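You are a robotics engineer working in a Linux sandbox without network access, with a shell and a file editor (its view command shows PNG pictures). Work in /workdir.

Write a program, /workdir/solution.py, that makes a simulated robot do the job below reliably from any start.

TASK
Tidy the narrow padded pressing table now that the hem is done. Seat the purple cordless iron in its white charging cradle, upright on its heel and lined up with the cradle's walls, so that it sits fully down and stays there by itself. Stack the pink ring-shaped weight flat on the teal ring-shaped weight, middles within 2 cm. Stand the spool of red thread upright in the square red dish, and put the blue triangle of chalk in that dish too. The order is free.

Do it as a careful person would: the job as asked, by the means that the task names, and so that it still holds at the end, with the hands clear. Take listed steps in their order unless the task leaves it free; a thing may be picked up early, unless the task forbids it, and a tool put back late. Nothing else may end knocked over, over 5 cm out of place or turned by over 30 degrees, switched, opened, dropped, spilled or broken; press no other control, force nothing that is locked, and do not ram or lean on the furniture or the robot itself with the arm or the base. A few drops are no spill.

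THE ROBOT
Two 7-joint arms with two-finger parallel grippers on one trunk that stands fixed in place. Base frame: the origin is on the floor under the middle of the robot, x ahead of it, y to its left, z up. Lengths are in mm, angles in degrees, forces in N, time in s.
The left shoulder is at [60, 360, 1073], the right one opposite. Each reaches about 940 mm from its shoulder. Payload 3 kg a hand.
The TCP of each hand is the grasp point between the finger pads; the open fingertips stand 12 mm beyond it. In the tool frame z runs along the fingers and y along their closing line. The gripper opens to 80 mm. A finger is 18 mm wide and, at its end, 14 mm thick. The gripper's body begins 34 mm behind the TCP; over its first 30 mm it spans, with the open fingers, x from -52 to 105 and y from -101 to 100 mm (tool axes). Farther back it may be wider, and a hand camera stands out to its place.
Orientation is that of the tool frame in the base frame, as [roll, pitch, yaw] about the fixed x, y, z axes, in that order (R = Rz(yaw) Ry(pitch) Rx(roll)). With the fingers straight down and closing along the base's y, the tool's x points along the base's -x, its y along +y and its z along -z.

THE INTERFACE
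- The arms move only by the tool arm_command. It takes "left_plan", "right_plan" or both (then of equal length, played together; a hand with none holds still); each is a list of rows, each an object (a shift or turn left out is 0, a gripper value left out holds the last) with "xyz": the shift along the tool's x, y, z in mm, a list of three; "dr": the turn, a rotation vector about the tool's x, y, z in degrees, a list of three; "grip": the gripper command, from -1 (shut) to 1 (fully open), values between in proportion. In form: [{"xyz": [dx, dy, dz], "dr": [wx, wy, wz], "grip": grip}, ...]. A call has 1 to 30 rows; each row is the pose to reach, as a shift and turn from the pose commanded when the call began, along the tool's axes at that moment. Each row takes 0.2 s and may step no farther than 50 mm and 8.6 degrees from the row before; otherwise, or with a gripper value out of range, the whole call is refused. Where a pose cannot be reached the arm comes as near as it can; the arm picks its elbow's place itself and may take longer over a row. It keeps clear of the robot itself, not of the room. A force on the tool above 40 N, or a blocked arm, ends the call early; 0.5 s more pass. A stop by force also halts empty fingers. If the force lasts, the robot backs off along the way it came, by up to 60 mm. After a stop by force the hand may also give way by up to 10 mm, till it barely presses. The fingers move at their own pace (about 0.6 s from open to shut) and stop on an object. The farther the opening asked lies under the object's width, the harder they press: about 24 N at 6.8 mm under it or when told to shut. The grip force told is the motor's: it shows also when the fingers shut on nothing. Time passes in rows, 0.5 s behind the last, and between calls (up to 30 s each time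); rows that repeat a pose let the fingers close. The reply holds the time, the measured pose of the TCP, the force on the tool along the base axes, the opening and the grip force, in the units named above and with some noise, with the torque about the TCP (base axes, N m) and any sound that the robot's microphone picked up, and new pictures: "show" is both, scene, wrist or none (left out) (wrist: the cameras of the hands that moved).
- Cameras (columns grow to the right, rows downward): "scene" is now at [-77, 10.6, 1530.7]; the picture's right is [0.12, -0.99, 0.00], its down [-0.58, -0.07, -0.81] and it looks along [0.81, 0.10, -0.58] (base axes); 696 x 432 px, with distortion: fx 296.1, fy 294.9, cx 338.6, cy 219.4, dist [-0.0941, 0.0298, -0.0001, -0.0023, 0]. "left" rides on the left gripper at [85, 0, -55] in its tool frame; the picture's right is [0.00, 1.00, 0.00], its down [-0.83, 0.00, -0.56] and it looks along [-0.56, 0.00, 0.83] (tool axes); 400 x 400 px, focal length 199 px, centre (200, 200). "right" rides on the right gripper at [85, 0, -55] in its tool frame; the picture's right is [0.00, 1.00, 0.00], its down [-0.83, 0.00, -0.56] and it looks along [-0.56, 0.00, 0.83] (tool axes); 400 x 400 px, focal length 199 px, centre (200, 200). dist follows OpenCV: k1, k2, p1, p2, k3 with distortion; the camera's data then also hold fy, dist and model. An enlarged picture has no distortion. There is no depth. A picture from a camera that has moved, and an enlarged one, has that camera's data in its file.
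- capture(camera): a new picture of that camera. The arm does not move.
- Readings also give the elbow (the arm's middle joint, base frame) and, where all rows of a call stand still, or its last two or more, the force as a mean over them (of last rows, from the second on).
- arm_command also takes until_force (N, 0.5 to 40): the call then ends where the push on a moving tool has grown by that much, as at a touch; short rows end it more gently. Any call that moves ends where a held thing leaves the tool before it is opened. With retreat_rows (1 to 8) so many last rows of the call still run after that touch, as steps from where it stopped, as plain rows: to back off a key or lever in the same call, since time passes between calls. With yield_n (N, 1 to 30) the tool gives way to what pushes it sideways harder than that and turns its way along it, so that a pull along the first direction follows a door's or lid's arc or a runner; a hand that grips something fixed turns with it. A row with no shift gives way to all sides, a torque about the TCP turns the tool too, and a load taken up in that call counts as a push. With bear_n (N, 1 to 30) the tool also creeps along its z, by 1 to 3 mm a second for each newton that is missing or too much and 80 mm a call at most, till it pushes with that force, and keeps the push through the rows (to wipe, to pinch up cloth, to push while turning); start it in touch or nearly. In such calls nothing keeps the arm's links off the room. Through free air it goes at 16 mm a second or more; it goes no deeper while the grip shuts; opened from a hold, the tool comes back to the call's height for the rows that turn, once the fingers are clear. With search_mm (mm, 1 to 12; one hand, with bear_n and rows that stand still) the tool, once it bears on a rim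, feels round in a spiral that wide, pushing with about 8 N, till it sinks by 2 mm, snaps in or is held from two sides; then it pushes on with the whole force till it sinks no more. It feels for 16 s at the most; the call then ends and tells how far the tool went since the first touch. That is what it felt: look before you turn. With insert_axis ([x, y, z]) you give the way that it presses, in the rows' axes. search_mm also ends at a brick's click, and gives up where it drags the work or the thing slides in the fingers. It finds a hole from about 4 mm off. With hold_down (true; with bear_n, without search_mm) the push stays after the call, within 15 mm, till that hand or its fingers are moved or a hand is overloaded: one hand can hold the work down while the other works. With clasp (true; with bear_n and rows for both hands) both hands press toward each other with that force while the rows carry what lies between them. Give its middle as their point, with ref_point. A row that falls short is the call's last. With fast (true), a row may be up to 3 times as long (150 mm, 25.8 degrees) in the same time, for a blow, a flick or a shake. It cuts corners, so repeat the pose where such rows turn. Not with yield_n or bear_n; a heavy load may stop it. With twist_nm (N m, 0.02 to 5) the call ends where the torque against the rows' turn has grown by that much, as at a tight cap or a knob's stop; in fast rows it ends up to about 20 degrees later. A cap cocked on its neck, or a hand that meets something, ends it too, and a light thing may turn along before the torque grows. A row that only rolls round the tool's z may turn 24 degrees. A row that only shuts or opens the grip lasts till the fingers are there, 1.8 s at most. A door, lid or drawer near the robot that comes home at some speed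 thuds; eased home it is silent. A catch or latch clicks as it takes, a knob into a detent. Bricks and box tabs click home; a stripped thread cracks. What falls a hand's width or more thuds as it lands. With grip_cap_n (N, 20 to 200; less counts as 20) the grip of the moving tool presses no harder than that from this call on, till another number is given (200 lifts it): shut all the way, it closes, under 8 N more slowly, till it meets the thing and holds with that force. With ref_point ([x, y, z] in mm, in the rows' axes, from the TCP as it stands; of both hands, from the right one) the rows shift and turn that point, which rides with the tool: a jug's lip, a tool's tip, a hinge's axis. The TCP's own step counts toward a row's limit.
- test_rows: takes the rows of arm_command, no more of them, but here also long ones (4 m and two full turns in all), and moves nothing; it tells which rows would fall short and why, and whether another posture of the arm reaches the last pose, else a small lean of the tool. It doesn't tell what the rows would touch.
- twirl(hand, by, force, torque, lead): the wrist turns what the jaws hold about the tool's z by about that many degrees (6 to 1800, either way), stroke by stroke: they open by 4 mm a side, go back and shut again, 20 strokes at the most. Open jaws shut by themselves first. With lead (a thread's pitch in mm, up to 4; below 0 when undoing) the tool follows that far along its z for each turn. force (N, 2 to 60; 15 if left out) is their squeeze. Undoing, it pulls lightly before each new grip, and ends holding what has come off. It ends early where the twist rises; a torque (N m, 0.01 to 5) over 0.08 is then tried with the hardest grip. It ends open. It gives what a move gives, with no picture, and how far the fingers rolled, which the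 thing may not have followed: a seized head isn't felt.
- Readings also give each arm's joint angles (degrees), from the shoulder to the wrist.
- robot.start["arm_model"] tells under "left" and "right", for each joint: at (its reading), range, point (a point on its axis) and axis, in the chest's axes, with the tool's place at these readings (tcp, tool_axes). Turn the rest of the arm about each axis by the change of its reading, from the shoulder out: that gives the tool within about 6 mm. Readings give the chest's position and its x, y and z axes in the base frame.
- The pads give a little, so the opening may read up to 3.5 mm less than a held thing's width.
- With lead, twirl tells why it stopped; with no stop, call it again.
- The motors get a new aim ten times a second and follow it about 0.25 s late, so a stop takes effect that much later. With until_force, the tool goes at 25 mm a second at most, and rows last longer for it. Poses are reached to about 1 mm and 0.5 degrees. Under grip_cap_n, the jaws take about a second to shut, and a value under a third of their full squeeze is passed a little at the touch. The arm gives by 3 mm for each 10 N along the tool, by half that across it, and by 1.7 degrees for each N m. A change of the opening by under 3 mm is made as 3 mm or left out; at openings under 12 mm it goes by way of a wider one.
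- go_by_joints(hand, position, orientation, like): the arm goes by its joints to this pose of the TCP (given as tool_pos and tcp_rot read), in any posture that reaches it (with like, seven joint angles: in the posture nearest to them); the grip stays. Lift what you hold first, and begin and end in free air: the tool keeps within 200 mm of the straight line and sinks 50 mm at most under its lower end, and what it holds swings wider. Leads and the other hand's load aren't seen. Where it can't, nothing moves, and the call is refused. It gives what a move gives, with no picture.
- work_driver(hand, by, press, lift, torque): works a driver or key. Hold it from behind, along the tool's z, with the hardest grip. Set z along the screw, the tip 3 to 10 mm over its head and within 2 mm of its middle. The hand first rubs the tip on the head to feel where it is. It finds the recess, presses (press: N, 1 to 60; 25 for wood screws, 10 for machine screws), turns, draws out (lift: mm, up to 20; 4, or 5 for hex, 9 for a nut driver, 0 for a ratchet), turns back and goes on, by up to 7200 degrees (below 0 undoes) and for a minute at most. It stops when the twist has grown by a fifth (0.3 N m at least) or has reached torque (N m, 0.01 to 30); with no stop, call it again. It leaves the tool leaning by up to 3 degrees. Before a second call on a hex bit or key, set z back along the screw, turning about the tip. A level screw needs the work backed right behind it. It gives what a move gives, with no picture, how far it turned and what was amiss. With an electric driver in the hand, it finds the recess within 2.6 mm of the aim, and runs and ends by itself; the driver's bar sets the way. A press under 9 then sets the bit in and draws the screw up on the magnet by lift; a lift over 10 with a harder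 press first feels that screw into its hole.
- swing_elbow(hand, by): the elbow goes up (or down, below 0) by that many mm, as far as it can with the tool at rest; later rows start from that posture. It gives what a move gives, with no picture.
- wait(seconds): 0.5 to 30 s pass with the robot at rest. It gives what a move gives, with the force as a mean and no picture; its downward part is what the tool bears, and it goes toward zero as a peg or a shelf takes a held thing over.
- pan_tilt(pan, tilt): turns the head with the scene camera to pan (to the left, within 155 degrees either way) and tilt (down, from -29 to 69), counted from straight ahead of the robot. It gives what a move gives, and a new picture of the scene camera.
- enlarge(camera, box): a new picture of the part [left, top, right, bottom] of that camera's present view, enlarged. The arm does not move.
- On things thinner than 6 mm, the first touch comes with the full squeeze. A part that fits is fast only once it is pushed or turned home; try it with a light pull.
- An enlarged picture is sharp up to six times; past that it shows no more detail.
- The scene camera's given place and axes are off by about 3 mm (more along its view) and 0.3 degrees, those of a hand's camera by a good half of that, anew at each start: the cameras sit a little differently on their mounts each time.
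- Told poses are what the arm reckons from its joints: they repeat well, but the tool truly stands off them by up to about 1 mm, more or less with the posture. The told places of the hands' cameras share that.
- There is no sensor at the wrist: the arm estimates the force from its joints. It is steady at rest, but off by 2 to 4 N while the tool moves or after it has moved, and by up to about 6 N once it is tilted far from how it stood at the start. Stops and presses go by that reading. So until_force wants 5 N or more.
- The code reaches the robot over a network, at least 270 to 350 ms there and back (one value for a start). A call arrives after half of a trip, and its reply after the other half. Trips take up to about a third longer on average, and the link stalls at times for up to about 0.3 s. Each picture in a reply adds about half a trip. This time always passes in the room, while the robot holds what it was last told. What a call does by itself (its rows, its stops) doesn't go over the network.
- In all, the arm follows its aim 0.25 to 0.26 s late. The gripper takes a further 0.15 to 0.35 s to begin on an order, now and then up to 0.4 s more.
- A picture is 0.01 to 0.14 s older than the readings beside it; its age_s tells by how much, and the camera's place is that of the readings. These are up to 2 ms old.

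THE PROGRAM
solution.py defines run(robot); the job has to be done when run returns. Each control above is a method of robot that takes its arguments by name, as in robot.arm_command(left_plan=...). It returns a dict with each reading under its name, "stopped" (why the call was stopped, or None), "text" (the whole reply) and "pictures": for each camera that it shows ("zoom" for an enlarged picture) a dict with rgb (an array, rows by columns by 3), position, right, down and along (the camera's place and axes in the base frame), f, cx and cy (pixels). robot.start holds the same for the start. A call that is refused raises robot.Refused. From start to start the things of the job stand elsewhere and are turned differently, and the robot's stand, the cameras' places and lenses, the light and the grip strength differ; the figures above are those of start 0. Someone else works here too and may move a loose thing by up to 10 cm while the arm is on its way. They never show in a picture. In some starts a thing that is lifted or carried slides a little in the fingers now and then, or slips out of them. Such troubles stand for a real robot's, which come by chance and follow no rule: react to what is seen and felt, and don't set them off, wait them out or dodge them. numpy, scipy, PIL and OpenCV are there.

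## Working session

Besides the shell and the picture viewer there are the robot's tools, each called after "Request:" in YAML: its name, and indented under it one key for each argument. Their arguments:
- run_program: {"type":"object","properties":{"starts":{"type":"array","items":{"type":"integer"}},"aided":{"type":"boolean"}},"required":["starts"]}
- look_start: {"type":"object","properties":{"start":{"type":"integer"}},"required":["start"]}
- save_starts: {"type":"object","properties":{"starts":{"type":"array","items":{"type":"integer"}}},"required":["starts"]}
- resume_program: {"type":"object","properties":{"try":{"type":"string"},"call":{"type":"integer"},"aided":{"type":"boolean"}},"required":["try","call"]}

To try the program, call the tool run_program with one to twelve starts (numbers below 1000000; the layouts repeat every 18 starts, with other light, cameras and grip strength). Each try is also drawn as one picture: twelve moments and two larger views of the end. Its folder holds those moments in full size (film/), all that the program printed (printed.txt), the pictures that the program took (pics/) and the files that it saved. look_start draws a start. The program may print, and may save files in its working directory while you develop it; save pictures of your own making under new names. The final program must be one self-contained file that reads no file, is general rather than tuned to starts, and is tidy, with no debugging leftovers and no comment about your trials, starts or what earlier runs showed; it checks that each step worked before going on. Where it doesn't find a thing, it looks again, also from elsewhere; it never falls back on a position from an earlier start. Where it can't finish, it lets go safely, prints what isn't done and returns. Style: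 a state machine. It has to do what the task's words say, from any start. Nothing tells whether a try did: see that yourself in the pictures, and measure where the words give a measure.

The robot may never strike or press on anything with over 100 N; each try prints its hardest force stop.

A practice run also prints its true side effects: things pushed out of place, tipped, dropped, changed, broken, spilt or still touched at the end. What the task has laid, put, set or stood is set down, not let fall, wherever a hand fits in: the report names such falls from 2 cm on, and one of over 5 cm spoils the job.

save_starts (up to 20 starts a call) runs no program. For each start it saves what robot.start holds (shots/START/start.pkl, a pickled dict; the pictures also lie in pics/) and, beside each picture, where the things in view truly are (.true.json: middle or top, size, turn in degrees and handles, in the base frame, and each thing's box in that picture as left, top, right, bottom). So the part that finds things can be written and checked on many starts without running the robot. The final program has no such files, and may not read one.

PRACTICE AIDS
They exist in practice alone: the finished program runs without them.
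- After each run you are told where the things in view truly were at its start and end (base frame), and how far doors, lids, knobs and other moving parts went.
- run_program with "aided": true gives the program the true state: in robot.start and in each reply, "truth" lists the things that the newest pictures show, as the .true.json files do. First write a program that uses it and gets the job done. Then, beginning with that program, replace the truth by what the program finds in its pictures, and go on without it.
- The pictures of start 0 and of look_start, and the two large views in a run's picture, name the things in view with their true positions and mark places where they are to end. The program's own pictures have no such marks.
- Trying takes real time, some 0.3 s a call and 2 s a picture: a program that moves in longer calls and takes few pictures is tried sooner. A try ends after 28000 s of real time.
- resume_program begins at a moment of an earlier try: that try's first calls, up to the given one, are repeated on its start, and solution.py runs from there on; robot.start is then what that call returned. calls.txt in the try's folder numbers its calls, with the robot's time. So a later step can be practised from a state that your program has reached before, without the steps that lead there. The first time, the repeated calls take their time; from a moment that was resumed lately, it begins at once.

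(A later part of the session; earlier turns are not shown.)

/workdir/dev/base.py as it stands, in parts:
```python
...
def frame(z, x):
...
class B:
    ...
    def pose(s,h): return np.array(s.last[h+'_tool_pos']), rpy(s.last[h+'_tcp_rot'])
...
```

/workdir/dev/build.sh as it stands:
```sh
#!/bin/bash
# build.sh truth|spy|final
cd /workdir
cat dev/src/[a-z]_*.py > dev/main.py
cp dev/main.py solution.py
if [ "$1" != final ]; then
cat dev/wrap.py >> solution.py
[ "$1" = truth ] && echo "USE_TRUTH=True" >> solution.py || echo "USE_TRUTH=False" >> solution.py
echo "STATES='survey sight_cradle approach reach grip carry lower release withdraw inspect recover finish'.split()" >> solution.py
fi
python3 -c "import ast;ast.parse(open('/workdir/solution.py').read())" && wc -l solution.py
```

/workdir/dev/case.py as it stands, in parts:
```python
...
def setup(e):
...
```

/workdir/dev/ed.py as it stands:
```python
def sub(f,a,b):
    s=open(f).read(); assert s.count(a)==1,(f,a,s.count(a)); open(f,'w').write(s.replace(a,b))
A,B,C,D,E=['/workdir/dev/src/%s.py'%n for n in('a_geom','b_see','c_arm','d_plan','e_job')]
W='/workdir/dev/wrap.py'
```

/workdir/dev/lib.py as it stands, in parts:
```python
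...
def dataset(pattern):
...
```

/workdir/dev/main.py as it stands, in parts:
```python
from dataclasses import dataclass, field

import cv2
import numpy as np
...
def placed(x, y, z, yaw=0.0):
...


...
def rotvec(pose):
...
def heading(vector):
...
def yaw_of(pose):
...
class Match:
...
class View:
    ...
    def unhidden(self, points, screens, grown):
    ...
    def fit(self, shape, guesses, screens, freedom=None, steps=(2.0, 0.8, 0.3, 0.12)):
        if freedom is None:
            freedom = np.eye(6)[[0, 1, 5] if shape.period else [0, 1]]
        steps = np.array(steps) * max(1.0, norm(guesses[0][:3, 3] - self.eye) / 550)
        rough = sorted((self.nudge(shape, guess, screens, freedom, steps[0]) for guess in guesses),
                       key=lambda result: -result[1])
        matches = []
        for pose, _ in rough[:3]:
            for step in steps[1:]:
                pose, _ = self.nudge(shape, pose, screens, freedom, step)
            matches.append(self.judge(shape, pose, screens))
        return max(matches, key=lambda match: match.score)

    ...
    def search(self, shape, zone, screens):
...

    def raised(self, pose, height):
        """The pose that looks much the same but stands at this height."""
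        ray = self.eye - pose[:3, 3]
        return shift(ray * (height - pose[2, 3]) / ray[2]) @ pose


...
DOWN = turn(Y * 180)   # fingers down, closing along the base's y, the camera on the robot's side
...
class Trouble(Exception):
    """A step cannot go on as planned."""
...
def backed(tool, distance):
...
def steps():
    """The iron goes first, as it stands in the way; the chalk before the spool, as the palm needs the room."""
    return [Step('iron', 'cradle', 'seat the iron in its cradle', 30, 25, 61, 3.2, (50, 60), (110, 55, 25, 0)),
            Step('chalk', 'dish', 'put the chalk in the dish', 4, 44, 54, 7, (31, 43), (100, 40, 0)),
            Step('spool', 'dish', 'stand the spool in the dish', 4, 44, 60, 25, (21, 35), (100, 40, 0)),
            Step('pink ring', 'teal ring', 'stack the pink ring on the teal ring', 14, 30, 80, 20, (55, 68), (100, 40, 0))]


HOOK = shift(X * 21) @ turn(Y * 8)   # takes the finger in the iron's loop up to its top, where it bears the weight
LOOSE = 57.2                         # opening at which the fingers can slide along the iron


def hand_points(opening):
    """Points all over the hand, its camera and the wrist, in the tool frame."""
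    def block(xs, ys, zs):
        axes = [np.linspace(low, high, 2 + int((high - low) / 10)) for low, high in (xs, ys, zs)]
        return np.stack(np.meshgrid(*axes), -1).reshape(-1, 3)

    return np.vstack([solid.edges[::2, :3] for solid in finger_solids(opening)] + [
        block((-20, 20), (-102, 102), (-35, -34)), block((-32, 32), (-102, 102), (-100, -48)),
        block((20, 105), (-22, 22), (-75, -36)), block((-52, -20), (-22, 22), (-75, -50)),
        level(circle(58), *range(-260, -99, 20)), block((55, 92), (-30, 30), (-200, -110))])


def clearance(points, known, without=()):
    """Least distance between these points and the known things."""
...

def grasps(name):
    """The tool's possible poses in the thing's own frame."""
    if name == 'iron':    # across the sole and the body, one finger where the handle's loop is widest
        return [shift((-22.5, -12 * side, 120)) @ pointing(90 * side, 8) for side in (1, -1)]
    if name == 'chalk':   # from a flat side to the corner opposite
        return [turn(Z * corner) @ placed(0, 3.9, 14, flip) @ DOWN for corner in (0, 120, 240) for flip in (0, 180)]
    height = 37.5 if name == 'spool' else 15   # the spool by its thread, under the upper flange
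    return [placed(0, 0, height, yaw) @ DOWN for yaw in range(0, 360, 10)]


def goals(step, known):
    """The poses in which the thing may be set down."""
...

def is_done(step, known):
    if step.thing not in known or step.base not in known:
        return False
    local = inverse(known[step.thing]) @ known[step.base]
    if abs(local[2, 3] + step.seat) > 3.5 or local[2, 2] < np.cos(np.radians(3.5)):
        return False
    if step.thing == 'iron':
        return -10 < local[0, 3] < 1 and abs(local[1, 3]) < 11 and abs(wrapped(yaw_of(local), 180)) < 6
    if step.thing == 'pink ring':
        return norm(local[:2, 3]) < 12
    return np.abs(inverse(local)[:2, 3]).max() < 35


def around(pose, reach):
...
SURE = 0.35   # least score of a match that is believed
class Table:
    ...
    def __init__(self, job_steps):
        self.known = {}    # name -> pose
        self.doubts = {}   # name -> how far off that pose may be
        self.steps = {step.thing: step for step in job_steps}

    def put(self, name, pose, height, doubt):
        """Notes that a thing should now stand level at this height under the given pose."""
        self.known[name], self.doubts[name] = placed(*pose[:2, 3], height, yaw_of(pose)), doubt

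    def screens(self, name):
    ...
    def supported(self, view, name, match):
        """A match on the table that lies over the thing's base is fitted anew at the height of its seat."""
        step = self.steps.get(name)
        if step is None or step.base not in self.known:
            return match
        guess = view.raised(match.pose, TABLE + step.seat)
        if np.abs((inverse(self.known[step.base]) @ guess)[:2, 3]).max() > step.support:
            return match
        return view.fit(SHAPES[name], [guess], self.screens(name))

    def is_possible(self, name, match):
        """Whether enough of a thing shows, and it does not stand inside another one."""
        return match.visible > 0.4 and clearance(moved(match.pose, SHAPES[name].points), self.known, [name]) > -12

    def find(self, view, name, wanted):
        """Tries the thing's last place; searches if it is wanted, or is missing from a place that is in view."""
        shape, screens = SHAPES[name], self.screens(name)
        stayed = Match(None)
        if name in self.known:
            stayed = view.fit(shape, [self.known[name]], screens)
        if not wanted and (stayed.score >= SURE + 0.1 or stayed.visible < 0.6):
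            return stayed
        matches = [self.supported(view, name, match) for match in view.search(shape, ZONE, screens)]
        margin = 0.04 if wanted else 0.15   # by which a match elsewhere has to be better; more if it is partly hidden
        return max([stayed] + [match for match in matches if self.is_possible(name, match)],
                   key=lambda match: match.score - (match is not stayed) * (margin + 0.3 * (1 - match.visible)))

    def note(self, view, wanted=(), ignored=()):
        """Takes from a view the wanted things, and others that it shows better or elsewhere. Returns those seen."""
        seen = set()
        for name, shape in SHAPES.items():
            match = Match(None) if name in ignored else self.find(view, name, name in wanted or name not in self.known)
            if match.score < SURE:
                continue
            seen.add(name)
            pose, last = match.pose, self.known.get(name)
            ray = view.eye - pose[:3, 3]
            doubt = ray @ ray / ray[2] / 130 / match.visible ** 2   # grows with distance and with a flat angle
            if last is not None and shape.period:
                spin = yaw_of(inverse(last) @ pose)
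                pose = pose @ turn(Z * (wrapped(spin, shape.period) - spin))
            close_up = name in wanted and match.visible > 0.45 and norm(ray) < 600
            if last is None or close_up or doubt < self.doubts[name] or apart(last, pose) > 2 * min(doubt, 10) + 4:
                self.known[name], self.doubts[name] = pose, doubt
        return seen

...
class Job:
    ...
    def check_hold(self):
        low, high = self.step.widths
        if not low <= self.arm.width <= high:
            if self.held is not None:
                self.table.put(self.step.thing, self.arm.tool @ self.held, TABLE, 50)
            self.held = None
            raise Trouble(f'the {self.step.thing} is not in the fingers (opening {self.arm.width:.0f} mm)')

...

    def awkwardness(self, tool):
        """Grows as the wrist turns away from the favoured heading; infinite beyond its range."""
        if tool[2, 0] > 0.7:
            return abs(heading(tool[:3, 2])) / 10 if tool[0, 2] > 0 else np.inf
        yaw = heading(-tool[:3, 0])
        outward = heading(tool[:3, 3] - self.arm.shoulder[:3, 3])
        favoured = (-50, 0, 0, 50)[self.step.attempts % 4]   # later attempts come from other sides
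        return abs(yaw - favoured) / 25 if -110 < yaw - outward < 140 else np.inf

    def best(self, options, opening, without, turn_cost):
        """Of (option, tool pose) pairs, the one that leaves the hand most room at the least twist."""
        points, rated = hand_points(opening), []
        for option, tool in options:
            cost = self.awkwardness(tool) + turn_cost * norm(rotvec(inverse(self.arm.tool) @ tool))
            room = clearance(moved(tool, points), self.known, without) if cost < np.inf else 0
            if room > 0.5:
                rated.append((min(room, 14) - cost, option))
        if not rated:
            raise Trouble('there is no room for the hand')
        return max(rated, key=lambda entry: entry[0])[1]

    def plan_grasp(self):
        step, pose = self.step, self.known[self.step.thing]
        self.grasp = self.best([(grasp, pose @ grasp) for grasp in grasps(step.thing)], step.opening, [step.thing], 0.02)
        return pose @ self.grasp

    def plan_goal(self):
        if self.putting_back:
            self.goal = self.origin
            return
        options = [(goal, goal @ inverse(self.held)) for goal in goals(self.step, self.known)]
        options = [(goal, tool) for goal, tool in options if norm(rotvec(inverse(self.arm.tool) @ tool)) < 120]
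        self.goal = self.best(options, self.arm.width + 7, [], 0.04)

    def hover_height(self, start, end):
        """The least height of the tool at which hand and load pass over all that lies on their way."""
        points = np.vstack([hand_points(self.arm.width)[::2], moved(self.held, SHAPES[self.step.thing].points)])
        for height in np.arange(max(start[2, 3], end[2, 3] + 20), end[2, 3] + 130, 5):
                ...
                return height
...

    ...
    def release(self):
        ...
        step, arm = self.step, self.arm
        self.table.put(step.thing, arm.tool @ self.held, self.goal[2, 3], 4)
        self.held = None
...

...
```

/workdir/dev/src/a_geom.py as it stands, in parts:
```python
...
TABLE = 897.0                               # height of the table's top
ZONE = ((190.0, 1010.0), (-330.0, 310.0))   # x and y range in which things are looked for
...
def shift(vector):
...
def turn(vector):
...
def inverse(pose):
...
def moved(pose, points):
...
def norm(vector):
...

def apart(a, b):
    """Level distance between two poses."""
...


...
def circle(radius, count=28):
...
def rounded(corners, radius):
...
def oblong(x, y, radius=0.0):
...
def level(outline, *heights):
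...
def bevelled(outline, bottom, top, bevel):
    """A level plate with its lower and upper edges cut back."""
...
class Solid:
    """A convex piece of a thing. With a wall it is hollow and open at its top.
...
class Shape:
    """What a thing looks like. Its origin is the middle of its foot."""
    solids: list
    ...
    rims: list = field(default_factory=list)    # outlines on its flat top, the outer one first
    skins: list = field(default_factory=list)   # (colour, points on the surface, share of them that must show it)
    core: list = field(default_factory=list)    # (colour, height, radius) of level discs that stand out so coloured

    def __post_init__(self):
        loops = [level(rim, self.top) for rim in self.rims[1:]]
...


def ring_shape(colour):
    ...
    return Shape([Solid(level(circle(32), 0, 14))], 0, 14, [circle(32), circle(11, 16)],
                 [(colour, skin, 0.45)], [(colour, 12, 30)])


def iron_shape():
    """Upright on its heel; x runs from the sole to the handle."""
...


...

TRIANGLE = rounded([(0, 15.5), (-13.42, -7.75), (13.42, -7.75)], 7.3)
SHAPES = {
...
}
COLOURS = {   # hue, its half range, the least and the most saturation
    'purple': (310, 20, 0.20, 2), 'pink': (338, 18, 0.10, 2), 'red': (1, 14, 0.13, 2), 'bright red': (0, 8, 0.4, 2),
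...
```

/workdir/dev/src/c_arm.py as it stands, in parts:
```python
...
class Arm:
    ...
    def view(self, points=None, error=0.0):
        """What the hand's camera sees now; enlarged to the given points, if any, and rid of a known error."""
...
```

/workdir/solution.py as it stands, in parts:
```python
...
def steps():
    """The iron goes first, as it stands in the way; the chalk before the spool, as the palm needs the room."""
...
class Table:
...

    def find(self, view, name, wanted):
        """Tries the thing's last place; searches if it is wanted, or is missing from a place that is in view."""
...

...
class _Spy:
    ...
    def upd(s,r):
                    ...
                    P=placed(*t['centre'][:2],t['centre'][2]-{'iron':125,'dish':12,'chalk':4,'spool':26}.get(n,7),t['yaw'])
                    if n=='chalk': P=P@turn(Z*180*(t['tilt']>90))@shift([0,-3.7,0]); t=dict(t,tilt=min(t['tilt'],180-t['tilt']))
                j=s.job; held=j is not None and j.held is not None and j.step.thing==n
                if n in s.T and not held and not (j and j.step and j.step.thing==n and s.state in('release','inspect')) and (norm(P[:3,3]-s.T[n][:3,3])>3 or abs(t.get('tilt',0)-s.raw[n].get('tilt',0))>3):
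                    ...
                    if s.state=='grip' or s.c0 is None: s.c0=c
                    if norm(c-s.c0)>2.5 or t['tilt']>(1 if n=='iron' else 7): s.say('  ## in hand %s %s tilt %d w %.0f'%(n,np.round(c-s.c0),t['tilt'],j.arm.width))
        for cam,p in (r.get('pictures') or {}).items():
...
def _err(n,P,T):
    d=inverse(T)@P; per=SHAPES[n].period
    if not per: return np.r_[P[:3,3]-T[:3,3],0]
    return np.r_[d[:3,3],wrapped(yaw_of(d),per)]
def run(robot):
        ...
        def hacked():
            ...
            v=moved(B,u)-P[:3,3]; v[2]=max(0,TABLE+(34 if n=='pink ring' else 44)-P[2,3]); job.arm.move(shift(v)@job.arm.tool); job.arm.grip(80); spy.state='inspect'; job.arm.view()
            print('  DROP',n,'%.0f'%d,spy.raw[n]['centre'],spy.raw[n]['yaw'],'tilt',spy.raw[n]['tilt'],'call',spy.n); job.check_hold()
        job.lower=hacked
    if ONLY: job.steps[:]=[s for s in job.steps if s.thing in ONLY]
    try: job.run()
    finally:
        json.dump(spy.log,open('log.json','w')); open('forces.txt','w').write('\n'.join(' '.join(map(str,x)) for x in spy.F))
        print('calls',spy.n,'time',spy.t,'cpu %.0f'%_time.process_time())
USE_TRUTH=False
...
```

View /tmp/m.png

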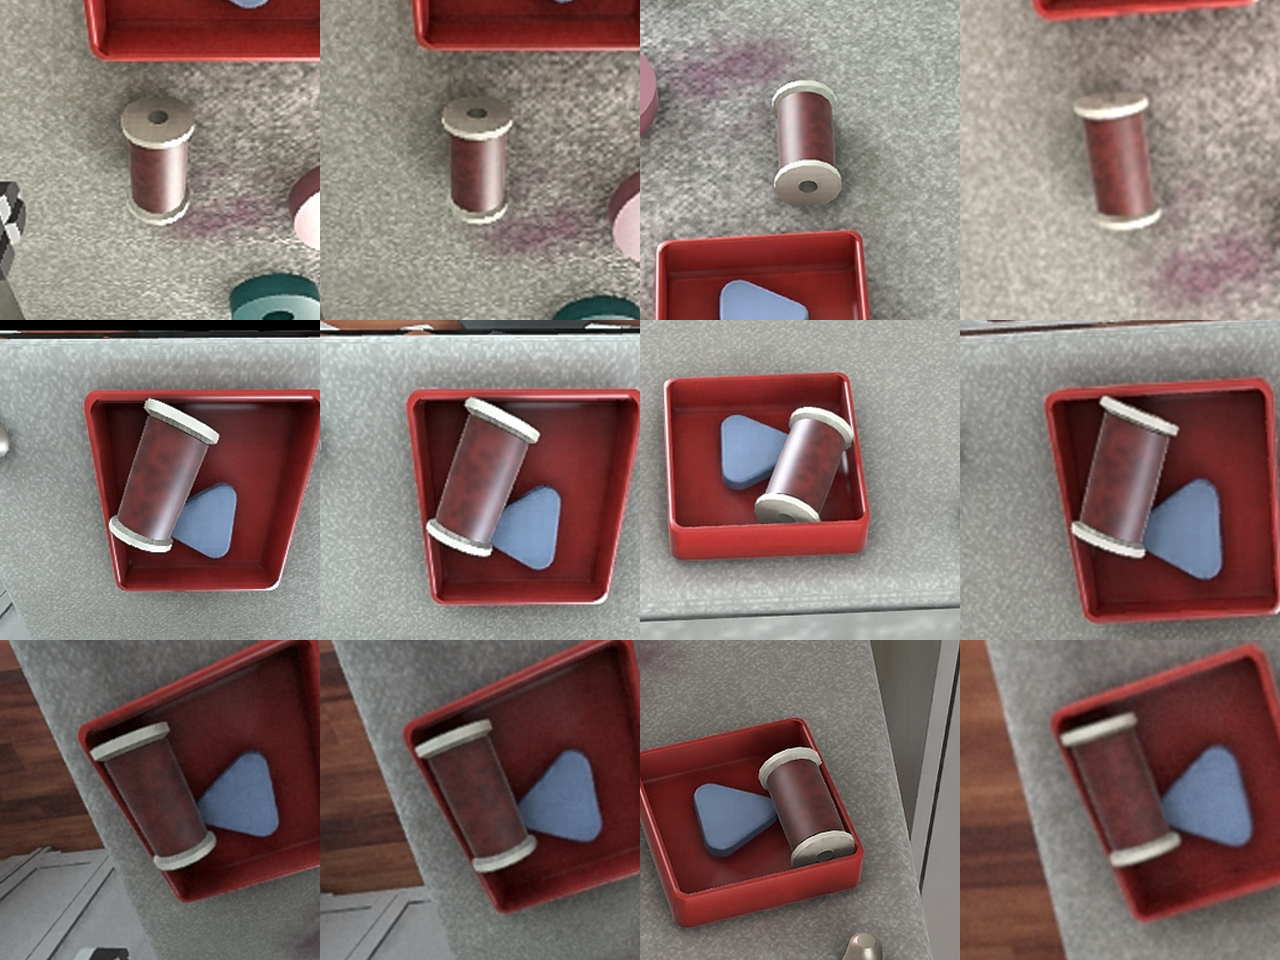

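```bash
cd /workdir/dev && rm -rf src_bak2 && cp -r src src_bak2 && python3 - <<'EOF'
exec(open('/workdir/dev/ed.py').read())
sub(A,'''def apart(a, b):''','''def is_upright(pose):
    return pose[2, 2] > 0.7


def apart(a, b):''')
sub(A,'''def iron_shape():''','''def spool_shape(pose, *looks):
    """The spool in a pose, with the period, top, rims and core that it then has."""
    parts = [(15.6, 16, 49, 52), (12.8, 24, 5, 49), (15.6, 16, 0, 2.5)]
    solids = [Solid(moved(pose, level(circle(radius, count), low, high)), smooth=high - low > 10)
              for radius, count, low, high in parts]
    skins = [('red', moved(pose, level(circle(12.8, 16), 14, 24, 34)), 0.4),
             ('white', moved(pose, level(circle(10, 12), 0, 52)), 0.7)]
    return Shape(solids, *looks, skins)


def iron_shape():''')
s=open(A).read()
s=s.replace('''    skins: list = field(default_factory=list)   # (colour, points on the surface, share of them that must show it)
    core: list = field(default_factory=list)    # (colour, height, radius) of level discs that stand out so coloured
''','''    core: list = field(default_factory=list)    # (colour, height, radius) of level discs that stand out so coloured
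    skins: list = field(default_factory=list)   # (colour, points on the surface, share of them that must show it)
''')
s=s.replace("[(colour, skin, 0.45)], [(colour, 12, 30)])","[(colour, 12, 30)], [(colour, skin, 0.45)])")
i=s.index("TRIANGLE = rounded"); j=s.index("COLOURS = {")
s=s[:i]+'''LYING = shift((-26, 0, 13.5)) @ turn(Y * 90)   # the spool on its side, from the spot under its middle
LYING_SPOOL = spool_shape(LYING, 180, 16, [oblong(52, 27), oblong(45, 27)], [('red', 16, 14)])
SHAPES = {
    'iron': iron_shape(), 'dish': dish_shape(), 'teal ring': ring_shape('teal'), 'pink ring': ring_shape('pink'),
    'spool': spool_shape(np.eye(4), 0, 52, [circle(15.6, 16), circle(4.3, 10)],
                         [('red', 12, 12), ('red', 28, 12), ('white', 52, 15)]),
    'chalk': chalk_shape(), 'cradle': cradle_shape()}
'''+s[j:]
s=s.replace('''def spool_shape(''','''def dish_shape():
    rim = oblong(88.5, 88.5, 6)
    solid = Solid(np.vstack([level(rim, 4, 25), level(oblong(82, 82, 6), 0)]), wall=3, smooth=True)
    skin = np.vstack([level(oblong(86, 86, 12), 25), level(oblong(70, 70, 15), 4)])
    return Shape([solid], 90, 25, [rim], [('bright red', 18, 44)], [('bright red', skin, 0.6)])


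def chalk_shape():
    rim = rounded([(0, 15.5), (-13.42, -7.75), (13.42, -7.75)], 7.3)
    skin = np.vstack([level(rim * 0.7, 8), level(rim[::3] * 0.3, 8), level(rim, 4)])
    return Shape([Solid(bevelled(rim, 0, 8, 1.5), smooth=True)], 120, 8, [rim, rim * 0.96],
                 [('blue', 6, 16)], [('blue', skin, 0.55)])


def cradle_shape():
    rims = [oblong(116, 108), oblong(100, 92)]
    solids = [Solid(bevelled(oblong(129, 119, 7.5), 0, 30, 6), smooth=True), Solid(level(rims[0], 30, 44), wall=8)]
    skin = np.vstack([level(oblong(108, 100, 20), 44), level(oblong(80, 70, 30), 30)])
    return Shape(solids, 180, 44, rims, skins=[('white', skin, 0.9)])


def spool_shape(''',1)
s=s.replace("[oblong(52, 27), oblong(45, 27)]","[oblong(50, 27)]")
open(A,'w').write(s)
sub(B,"[0, 1, 5] if shape.period else [0, 1]]","[0, 1] if is_upright(guesses[0]) and not shape.period else [0, 1, 5]]")
sub(D,"guess = view.raised(match.pose, TABLE + step.seat)","guess = view.raised(match.pose, step.seat)")
sub(B,'''    def raised(self, pose, height):
        """The pose that looks much the same but stands at this height."""
        ray = self.eye - pose[:3, 3]
        return shift(ray * (height - pose[2, 3]) / ray[2]) @ pose''','''    def raised(self, pose, rise):
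        """The pose that looks much the same but stands that much higher."""
        ray = self.eye - pose[:3, 3]
        return shift(ray * rise / ray[2]) @ pose''')
EOF
cat > e12.py <<'EOF'
exec(open('/workdir/dev/case.py').read().split('if __name__')[0])
for e in dataset(sys.argv[1]):
    r=e['raw'].get('spool')
    if not r or r['tilt']<60 or e['cam']=='scene' or not(e['state']=='survey' or e['thing']=='spool') or 'spool' not in e['inview'] or e.get('held') is not None: continue
    v,t=setup(e); sc=t.screens('spool')
    S=[t.supported(v,'spool',Match(m.pose@LYING,m.score,m.visible)) for m in v.search(LYING_SPOOL,ZONE,sc)]
    U=max([m.score for m in [t.supported(v,'spool',m) for m in v.search(SHAPES['spool'],ZONE,sc)] if t.is_possible('spool',m)]+[0])
    print(e['run'][9:],e['call'],'H' if e['hand'] else 'S','up %.2f'%U,' '.join('%.2f@%.0f'%(m.score,norm(moved(m.pose,Z*26)-r['centre'])) for m in S if m.score>0.15),end=' | ')
EOF
OMP_NUM_THREADS=1 python3 e12.py '024_*'
```

```text
52 126 H up 0.20 0.26@153 0.45@1 0.24@74 0.20@141 | 52 128 H up 0.21 0.28@168 0.20@70 0.27@172 | 52 130 S up 0.25 0.40@10 0.38@243 0.33@340 | 52 131 S up 0.22 0.34@238 0.53@10 | 52 132 S up 0.20 0.35@435 0.20@339 0.35@435 0.24@372 | 52 133 S up 0.27 0.43@10 0.33@60 0.39@222 | 52 135 H up 0.20 0.57@1 0.25@192 0.26@120 | 52 137 H up 0.00 0.28@172 0.33@375 | 52 139 H up 0.22 0.50@4 0.35@127 | 52 142 H up 0.23 0.53@1 0.37@189 0.18@73 | 52 144 H up 0.24 0.33@239 0.38@238 0.33@263 | 52 146 H up 0.18 0.43@1 0.28@203 | 52 168 S up 0.24 0.33@340 0.40@11 0.37@242 | 52 169 S up 0.20 0.33@434 0.25@372 0.21@336 0.26@452 | 52 170 S up 0.27 0.44@10 0.34@60 0.40@222 | 52 172 H up 0.00 0.30@171 0.33@213 | 52 174 H up 0.22 0.44@1 0.36@127 | 52 177 H up 0.10 0.38@238 0.24@230 0.34@263 | 52 179 H up 0.20 0.42@1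 0.29@204 0.17@148 | 52 201 S up 0.25 0.40@11 0.37@243 0.32@341 | 53 106 H up 0.14 0.26@193 0.42@8 0.25@48 | 53 108 H up 0.22 0.41@8 0.25@47 | 53 110 S up 0.23 0.43@11 0.24@447 0.35@178 | 53 111 S up 0.33 0.44@7 0.32@183 0.21@38 0.37@63 | 53 112 S up 0.18 0.26@383 0.26@485 | 53 113 S up 0.22 0.34@7 0.21@442 0.36@63 0.36@63 | 53 115 H up 0.07 0.21@9 | 53 117 H up 0.19 0.24@569 0.25@232 0.28@590 | 53 119 H up 0.20 0.40@18 | 53 122 H up 0.22 0.43@7 0.25@45 | 53 124 H up 0.21 0.28@311 0.31@239 0.24@578 | 53 126 H up 0.14 0.30@17 0.29@48 | 53 148 S up 0.24 0.42@11 0.23@448 0.30@62 | 53 149 S up 0.20 0.27@383 0.30@489 0.15@426 | 53 150 S up 0.26 0.34@7 0.22@442 0.36@63 0.36@63 | 53 152 H up 0.18 0.23@569 0.32@589 0.27@234 | 53 154 H up 0.23 0.55@5 | 53 157 H up 0.21 0.15@403 0.29@238 0.31@311 | 53 159 H up 0.17 0.20@15 0.25@48 | 53 181 S up 0.20 0.43@11 0.24@447 0.37@37 | 55 88 H up 0.15 0.51@6 0.25@63 0.32@63 | 55 90 H up 0.18 0.35@61 0.46@6 | 55 92 S up 0.24 0.42@8 0.19@363 0.23@198 | 55 93 S up 0.20 0.45@9 0.31@53 0.33@59 | 55 94 S up 0.15 0.16@527 0.15@506 0.21@530 | 55 95 S up 0.18 0.24@454 0.40@9 0.18@73 | 55 97 H up 0.16 0.29@67 0.55@5 | 55 99 H up 0.00 0.28@173 | 55 101 H up 0.21 0.31@218 0.47@6 | 55 104 H up 0.19 0.36@119 0.28@47 0.21@121 | 55 106 H up 0.15 0.20@249 0.19@279 0.28@122 | 55 108 H up 0.00 0.27@155 0.18@47 0.36@6 | 55 132 S up 0.24 0.43@8 0.21@53 0.16@364 0.15@229 | 55 133 S up 0.14  | 55 134 S up 0.24 0.40@9 0.23@464 | 55 136 H up 0.00 0.16@143 | 55 138 H up 0.23 0.26@225 0.47@6 | 55 141 H up 0.13 0.19@249 0.20@277 0.18@246 0.30@122 | 55 143 H up 0.03 0.26@154 0.18@47 | 55 165 S up 0.23 0.42@8 0.21@53 0.18@363 0.18@229 | 
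```

```bash
cd /workdir/dev && python3 - <<'EOF'
exec(open('/workdir/dev/ed.py').read())
sub(A,"shift((-26, 0, 13.5))","shift((-26, 0, 15.6))")
EOF
cat > e12.py <<'EOF'
exec(open('/workdir/dev/case.py').read().split('if __name__')[0])
V={'a':LYING_SPOOL,'b':spool_shape(LYING,180,22,[oblong(50,26)],[('red',18,12)]),'c':spool_shape(LYING,180,20,[oblong(48,28)],[('red',18,12)]*2)}
R={}
for e in dataset(sys.argv[1]):
    r=e['raw'].get('spool')
    if not r or r['tilt']<60 or e['cam']=='scene' or not(e['state']=='survey' or e['thing']=='spool') or 'spool' not in e['inview'] or e.get('held') is not None: continue
    v,t=setup(e); sc=t.screens('spool'); zone=around(shift(r['centre']),110)
    if not v.unhidden(np.array([r['centre']])+[[20,0,15],[-20,0,15],[0,20,15],[0,-20,15]],[],0).all(): continue
    for k,sh in V.items():
        S=[t.supported(v,'spool',Match(m.pose@LYING,m.score,m.visible)) for m in v.search(sh,zone,sc)]; S=[m for m in S if t.is_possible('spool',m)]
        d=lambda m:norm(moved(m.pose,Z*26)-r['centre'])
        R.setdefault(k,[]).append((max([m.score for m in S if d(m)<14]+[0]),max([m.score for m in S if d(m)>=14]+[0])))
for k,r in R.items(): print(k,' '.join('%.0f/%.0f'%(a*100,b*100) for a,b in r))
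EOF
OMP_NUM_THREADS=1 python3 e12.py '024_*'
```

```text
a 45/26 43/23 39/22 53/23 43/32 57/14 44/0 53/24 40/23 40/23 44/32 43/4 43/25 40/20 39/27 41/24 41/37 33/38 37/36 15/19 54/6 43/31 0/39 40/37 37/39 54/4 0/28 38/37 49/36 49/17 41/29 47/34 39/30 54/29 47/34 5/36 42/28 43/29 38/30 47/34 0/33 43/29
b 46/26 44/22 39/23 52/29 43/32 57/14 49/4 53/14 40/3 39/23 44/32 46/8 42/4 40/24 42/30 41/33 38/37 33/27 35/39 18/3 53/16 43/29 0/39 38/37 34/39 56/16 0/30 38/37 49/36 49/28 43/29 57/34 39/30 54/29 47/34 9/36 44/33 43/29 39/30 47/34 0/33 41/29
c 46/26 43/21 39/22 53/21 43/32 57/12 44/4 53/15 40/2 40/22 44/32 43/8 42/2 40/23 0/27 41/9 38/38 43/30 33/37 18/9 0/42 43/25 31/36 38/37 33/37 55/9 0/28 38/37 49/36 49/0 43/29 57/34 39/30 54/19 47/34 5/36 41/33 43/29 39/30 47/34 0/33 41/29
```

```bash
cd /workdir/dev && python3 - <<'EOF'
exec(open('/workdir/dev/ed.py').read())
sub(A,"('white', moved(pose, level(circle(10, 12), 0, 52)), 0.7)]","('white', moved(pose, np.vstack([level(circle(10, 12), 0, 52), level(circle(15.6, 8), 1, 51)])), 0.55)]")
sub(A,"spool_shape(LYING, 180, 16, [oblong(50, 27)], [('red', 16, 14)])","spool_shape(LYING, 180, 22, [oblong(50, 26)], [('red', 18, 12)])")
EOF
sed -i "s/^V={.*/V={'a':LYING_SPOOL}/" e12.py; OMP_NUM_THREADS=1 python3 e12.py '024_*'
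```

```text
a 46/36 44/24 39/27 52/33 43/36 57/19 49/14 53/19 40/14 39/28 44/36 46/14 42/14 40/29 44/27 46/35 43/37 37/34 37/39 40/16 0/42 46/29 0/40 42/37 37/39 0/43 0/36 43/37 49/43 49/28 43/29 57/34 39/30 54/29 47/34 33/36 44/33 43/29 39/30 47/34 0/33 41/29
```

```bash
cd /workdir/dev && python3 - <<'EOF'
exec(open('/workdir/dev/ed.py').read())
sub(A,"('white', moved(pose, np.vstack([level(circle(10, 12), 0, 52), level(circle(15.6, 8), 1, 51)])), 0.55)]","('white', moved(pose, level(circle(10, 12), 0, 52)), 0.7)]")
sub(D,"""        if np.abs((inverse(self.known[step.base]) @ guess)[:2, 3]).max() > step.support:""",
"""        middle = moved(inverse(self.known[step.base]) @ guess, Z * SHAPES[name].top / 2)
        if np.abs(middle[:2]).max() > step.support:""")
EOF
python3 - <<'EOF'
s=open('/workdir/dev/e12.py').read()
s=s.replace("max([m.score for m in S if d(m)>=14]+[0])))","*max([(m.score,d(m)) for m in S if d(m)>=14]+[(0,0)]),'SH'[e['hand']]))").replace("'%.0f/%.0f'%(a*100,b*100) for a,b in r","'%s%.0f/%.0f@%.0f'%(h,a*100,b*100,c) for a,b,c,h in r if b>a-.1")
open('/workdir/dev/e12.py','w').write(s)
EOF
OMP_NUM_THREADS=1 python3 e12.py '024_*'
```

```text
a H41/33@116 S38/37@37 S33/27@43 S35/39@37 H0/42@46 S38/37@37 S34/39@37 H0/30@16 S38/37@37 S39/30@60 H9/36@118 S39/30@60 H0/21@45
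```

```bash
cd /workdir/dev && python3 - <<'EOF'
exec(open('/workdir/dev/ed.py').read())
# ---- planning
sub(D,'''def grasps(name):
    """The tool's possible poses in the thing's own frame."""
''','''def grasps(name, pose):
    """The tool's possible poses in the frame of a thing that has this pose."""
    if not is_upright(pose):   # a fallen spool: aslant, to stand it up, or by its ends, to fetch it out of a corner
        flip = inverse(LYING) @ turn(Z * 180) @ LYING
        ways = [SLANT] + [inverse(LYING) @ placed(0, 0, height, 90) @ DOWN for height in (26, 34.5)]
        return ways + [flip @ way for way in ways]
''')
sub(D,"LOOSE = 57.2 ","SLANT = shift((-2, 0, 38.5)) @ turn(Y * -38) @ DOWN   # a grasp that suits the spool both lying and standing\nLOOSE = 57.2 ")
sub(D,'''    def put(self, name, pose, height, doubt):
        """Notes that a thing should now stand level at this height under the given pose."""
        self.known[name], self.doubts[name] = placed(*pose[:2, 3], height, yaw_of(pose)), doubt
''','''    def put(self, name, pose, doubt):
        self.known[name], self.doubts[name] = pose, doubt
        self.firsts.setdefault(name, pose)
''')
sub(D,"                self.known[name], self.doubts[name] = pose, doubt\n        return seen","                self.put(name, pose, doubt)\n        return seen")
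sub(D,"        self.steps = {step.thing","        self.firsts = {}   # name -> pose in which it was first seen\n        self.steps = {step.thing")
sub(D,"""        matches = [self.supported(view, name, match) for match in view.search(shape, ZONE, screens)]
""","""        matches = self.possible(view, name, view.search(shape, ZONE, screens))
        if name == 'spool' and wanted and name in self.known and max(m.score for m in matches + [stayed]) < SURE:
            fallen = view.search(LYING_SPOOL, around(self.known[name], 120), screens)
            matches = self.possible(view, name, [Match(m.pose @ LYING, m.score, m.visible) for m in fallen])
""")
sub(D,"""max([stayed] + [match for match in matches if self.is_possible(name, match)],""","""max([stayed] + matches,""")
sub(D,'''    def is_possible(self, name, match):
        """Whether enough of a thing shows, and it does not stand inside another one."""
        return match.visible > 0.4 and clearance(moved(match.pose, SHAPES[name].points), self.known, [name]) > -12
''','''    def possible(self, view, name, matches):
        """Those matches of which enough shows, and which do not stand inside another thing."""
        return [match for match in (self.supported(view, name, match) for match in matches)
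                if match.visible > 0.4 and clearance(moved(match.pose, SHAPES[name].points), self.known, [name]) > -12]
''')
# ---- job
s=open(E).read()
i=s.index("    def awkwardness"); j=s.index("    def hover_height")
s=s[:i]+'''    def awkwardness(self, tool):
        """Grows as the wrist turns from the favoured heading or the arm stretches; infinite beyond their range."""
        if self.step.thing == 'iron':
            return abs(heading(tool[:3, 2])) / 10 if tool[0, 2] > 0 else np.inf
        yaw = heading(-tool[:3, 0])
        if not -110 < yaw - heading((tool - self.arm.shoulder)[:3, 3]) < 140:
            return np.inf
        favoured = (-50, 0, 0, 50)[self.step.attempts % 4]   # later attempts come from other sides
        return abs(yaw - favoured) / 25 + max(0.0, apart(self.arm.shoulder, backed(tool, 210)) - 670)

    def rating(self, tool, opening, without=()):
        """The room that the hand has in a pose, less the effort of getting there; -inf where it does not fit."""
        effort = self.awkwardness(tool) + 0.03 * norm(rotvec(inverse(self.arm.tool) @ tool))
        room = clearance(moved(tool, hand_points(opening)), self.known, without) if effort < np.inf else 0
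        return min(room, 14) - effort if room > 0.5 else -np.inf

    def plan_grasp(self):
        """Chooses among the deepest grasps that fit. Returns the tool's pose for it."""
        step, pose = self.step, self.known[self.step.thing]
        self.grasp = best(grasps(step.thing, pose),
                          lambda grasp: self.rating(pose @ grasp, step.opening, [step.thing]) - 7 * (pose @ grasp)[2, 3])
        return pose @ self.grasp

    def plan_goal(self):
        def rating(goal):
            tool = goal @ inverse(self.held)
            return self.rating(tool, self.arm.width + 7) if norm(rotvec(inverse(self.arm.tool) @ tool)) < 120 else -np.inf

        if self.putting_back:
            self.goal = self.origin
        elif abs(self.held[1, 2]) > 0.7:   # a spool held by its ends is laid on a cleared place, to be taken aslant
            places = [pose @ turn(Z * yaw) @ LYING for pose in self.table.firsts.values() for yaw in range(0, 360, 20)]
            self.goal = best(places, lambda goal: rating(goal) + 3 * self.rating(goal @ SLANT, self.step.opening))
        else:
            self.goal = best(goals(self.step, self.known), rating)

'''+s[j:]
open(E,'w').write(s)
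sub(D,"def is_done(step, known):",'''def best(options, rating):
    ratings = [rating(option) for option in options]
    if max(ratings) == -np.inf:
        raise Trouble('there is no room for the hand')
    return options[np.argmax(ratings)]


def is_done(step, known):''')
sub(D,"def hand_points(opening):","@lru_cache(maxsize=8)\ndef hand_points(opening):")
sub(A,"from dataclasses import dataclass, field\n","from dataclasses import dataclass, field\nfrom functools import lru_cache\n")
sub(E,"""                self.table.put(self.step.thing, self.arm.tool @ self.held, TABLE, 50)""","""                last = self.arm.tool @ self.held
                self.table.put(self.step.thing, placed(*last[:2, 3], TABLE, yaw_of(last)), 50)""")
sub(E,"self.table.put(step.thing, arm.tool @ self.held, self.goal[2, 3], 4)","self.table.put(step.thing, shift((arm.tool @ self.held - self.goal)[:3, 3] * (1, 1, 0)) @ self.goal, 4)")
sub(D,"60, 25, (21, 35)","60, 25, (21, 55)")
# spy
sub(W,"    if not per: return np.r_[P[:3,3]-T[:3,3],0]","    if not per: h=Z*SHAPES[n].top/2; return np.r_[moved(P,h)-moved(T,h),0]")
sub(W,"if n=='chalk': P=P@turn(Z*180*(t['tilt']>90))@shift([0,-3.7,0]); t=dict(t,tilt=min(t['tilt'],180-t['tilt']))","if n=='chalk': P=P@turn(Z*180*(t['tilt']>90))@shift([0,-3.7,0])\n                    t=dict(t,tilt=min(t['tilt'],180-t['tilt']),tilt0=t['tilt'])")
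sub(W,"or t['tilt']>(1 if n=='iron' else 7)","or t['tilt']>(1 if n=='iron' else 99 if n=='spool' else 7)")
sub(W,"            job.check_hold()\n" if False else "'tilt',spy.raw[n]['tilt'],'call'","'tilt',spy.raw[n]['tilt0'],'call'")
sub(W,"print('calls',spy.n,","print('spool tilt',spy.raw.get('spool',{}).get('tilt0'),'calls',spy.n,")
EOF
./build.sh spy; echo "DROP={'spool':(34,58)}" >> ../solution.py
python3 - <<'EOF'
exec(open('/workdir/dev/main.py').read())
P=placed(0,0,0)@LYING
for g in grasps('spool',P):
    T=P@g; print(T[:3,3].round(1),'z',T[:3,2].round(2),'x',T[:3,0].round(2),'low %.1f'%moved(T,hand_points(60))[:,2].min(),'upright low %.1f'%(4+moved(g,hand_points(60))[:,2].min()))
EOF
```

```text
1261 solution.py
[12.5  0.  17.6] z [-0.79  0.   -0.62] x [-0.62  0.    0.79] low 5.0 upright low 6.2
[ 0.  0. 26.] z [ 0.  0. -1.] x [-0. -1. -0.] low 17.0 upright low -72.0
[ 0.   0.  34.5] z [ 0.  0. -1.] x [-0. -1. -0.] low 25.5 upright low -72.0
[-12.5   0.   17.6] z [ 0.79 -0.   -0.62] x [ 0.62 -0.    0.79] low 5.0 upright low -223.1
[-0.  0. 26.] z [ 0. -0. -1.] x [ 0.  1. -0.] low 17.0 upright low -72.0
[ 0.   0.  34.5] z [ 0. -0. -1.] x [ 0.  1. -0.] low 25.5 upright low -72.0
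```

```bash
cd /workdir/dev && python3 - <<'EOF'
exec(open('/workdir/dev/ed.py').read())
sub(D,'''        flip = inverse(LYING) @ turn(Z * 180) @ LYING
        ways = [SLANT] + [inverse(LYING) @ placed(0, 0, height, 90) @ DOWN for height in (26, 34.5)]
        return ways + [flip @ way for way in ways]
''','''        return [SLANT] + [inverse(LYING) @ placed(0, 0, height, yaw) @ DOWN for height in (26, 34) for yaw in (90, -90)]
''')
sub(D,"""            fallen = view.search(LYING_SPOOL, around(self.known[name], 120), screens)
            matches = self.possible(view, name, [Match(m.pose @ LYING, m.score, m.visible) for m in fallen])
""","""            matches = self.fallen_spools(view)
""")
sub(D,'''    def find(self, view, name, wanted):''','''    def fallen_spools(self, view):
        """Matches for the spool lying near its last place, with its foot towards that place."""
        last = self.known['spool']
        matches = view.search(LYING_SPOOL, around(last, 120), self.screens('spool'))
        for match in matches:
            match.pose = min((match.pose @ turn(Z * yaw) @ LYING for yaw in (0, 180)), key=lambda pose: apart(pose, last))
        return self.possible(view, 'spool', matches)

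    def find(self, view, name, wanted):''')
sub(W,"    if ONLY: job.steps[:]=[s for s in job.steps if s.thing in ONLY]\n","    if ONLY: job.steps[:]=[s for s in job.steps if s.thing in ONLY]\n")
EOF
./build.sh spy; echo "DROP={'spool':(34,58)}; ONLY=('iron','chalk','spool')" >> ../solution.py
```

```text
1266 solution.py
```

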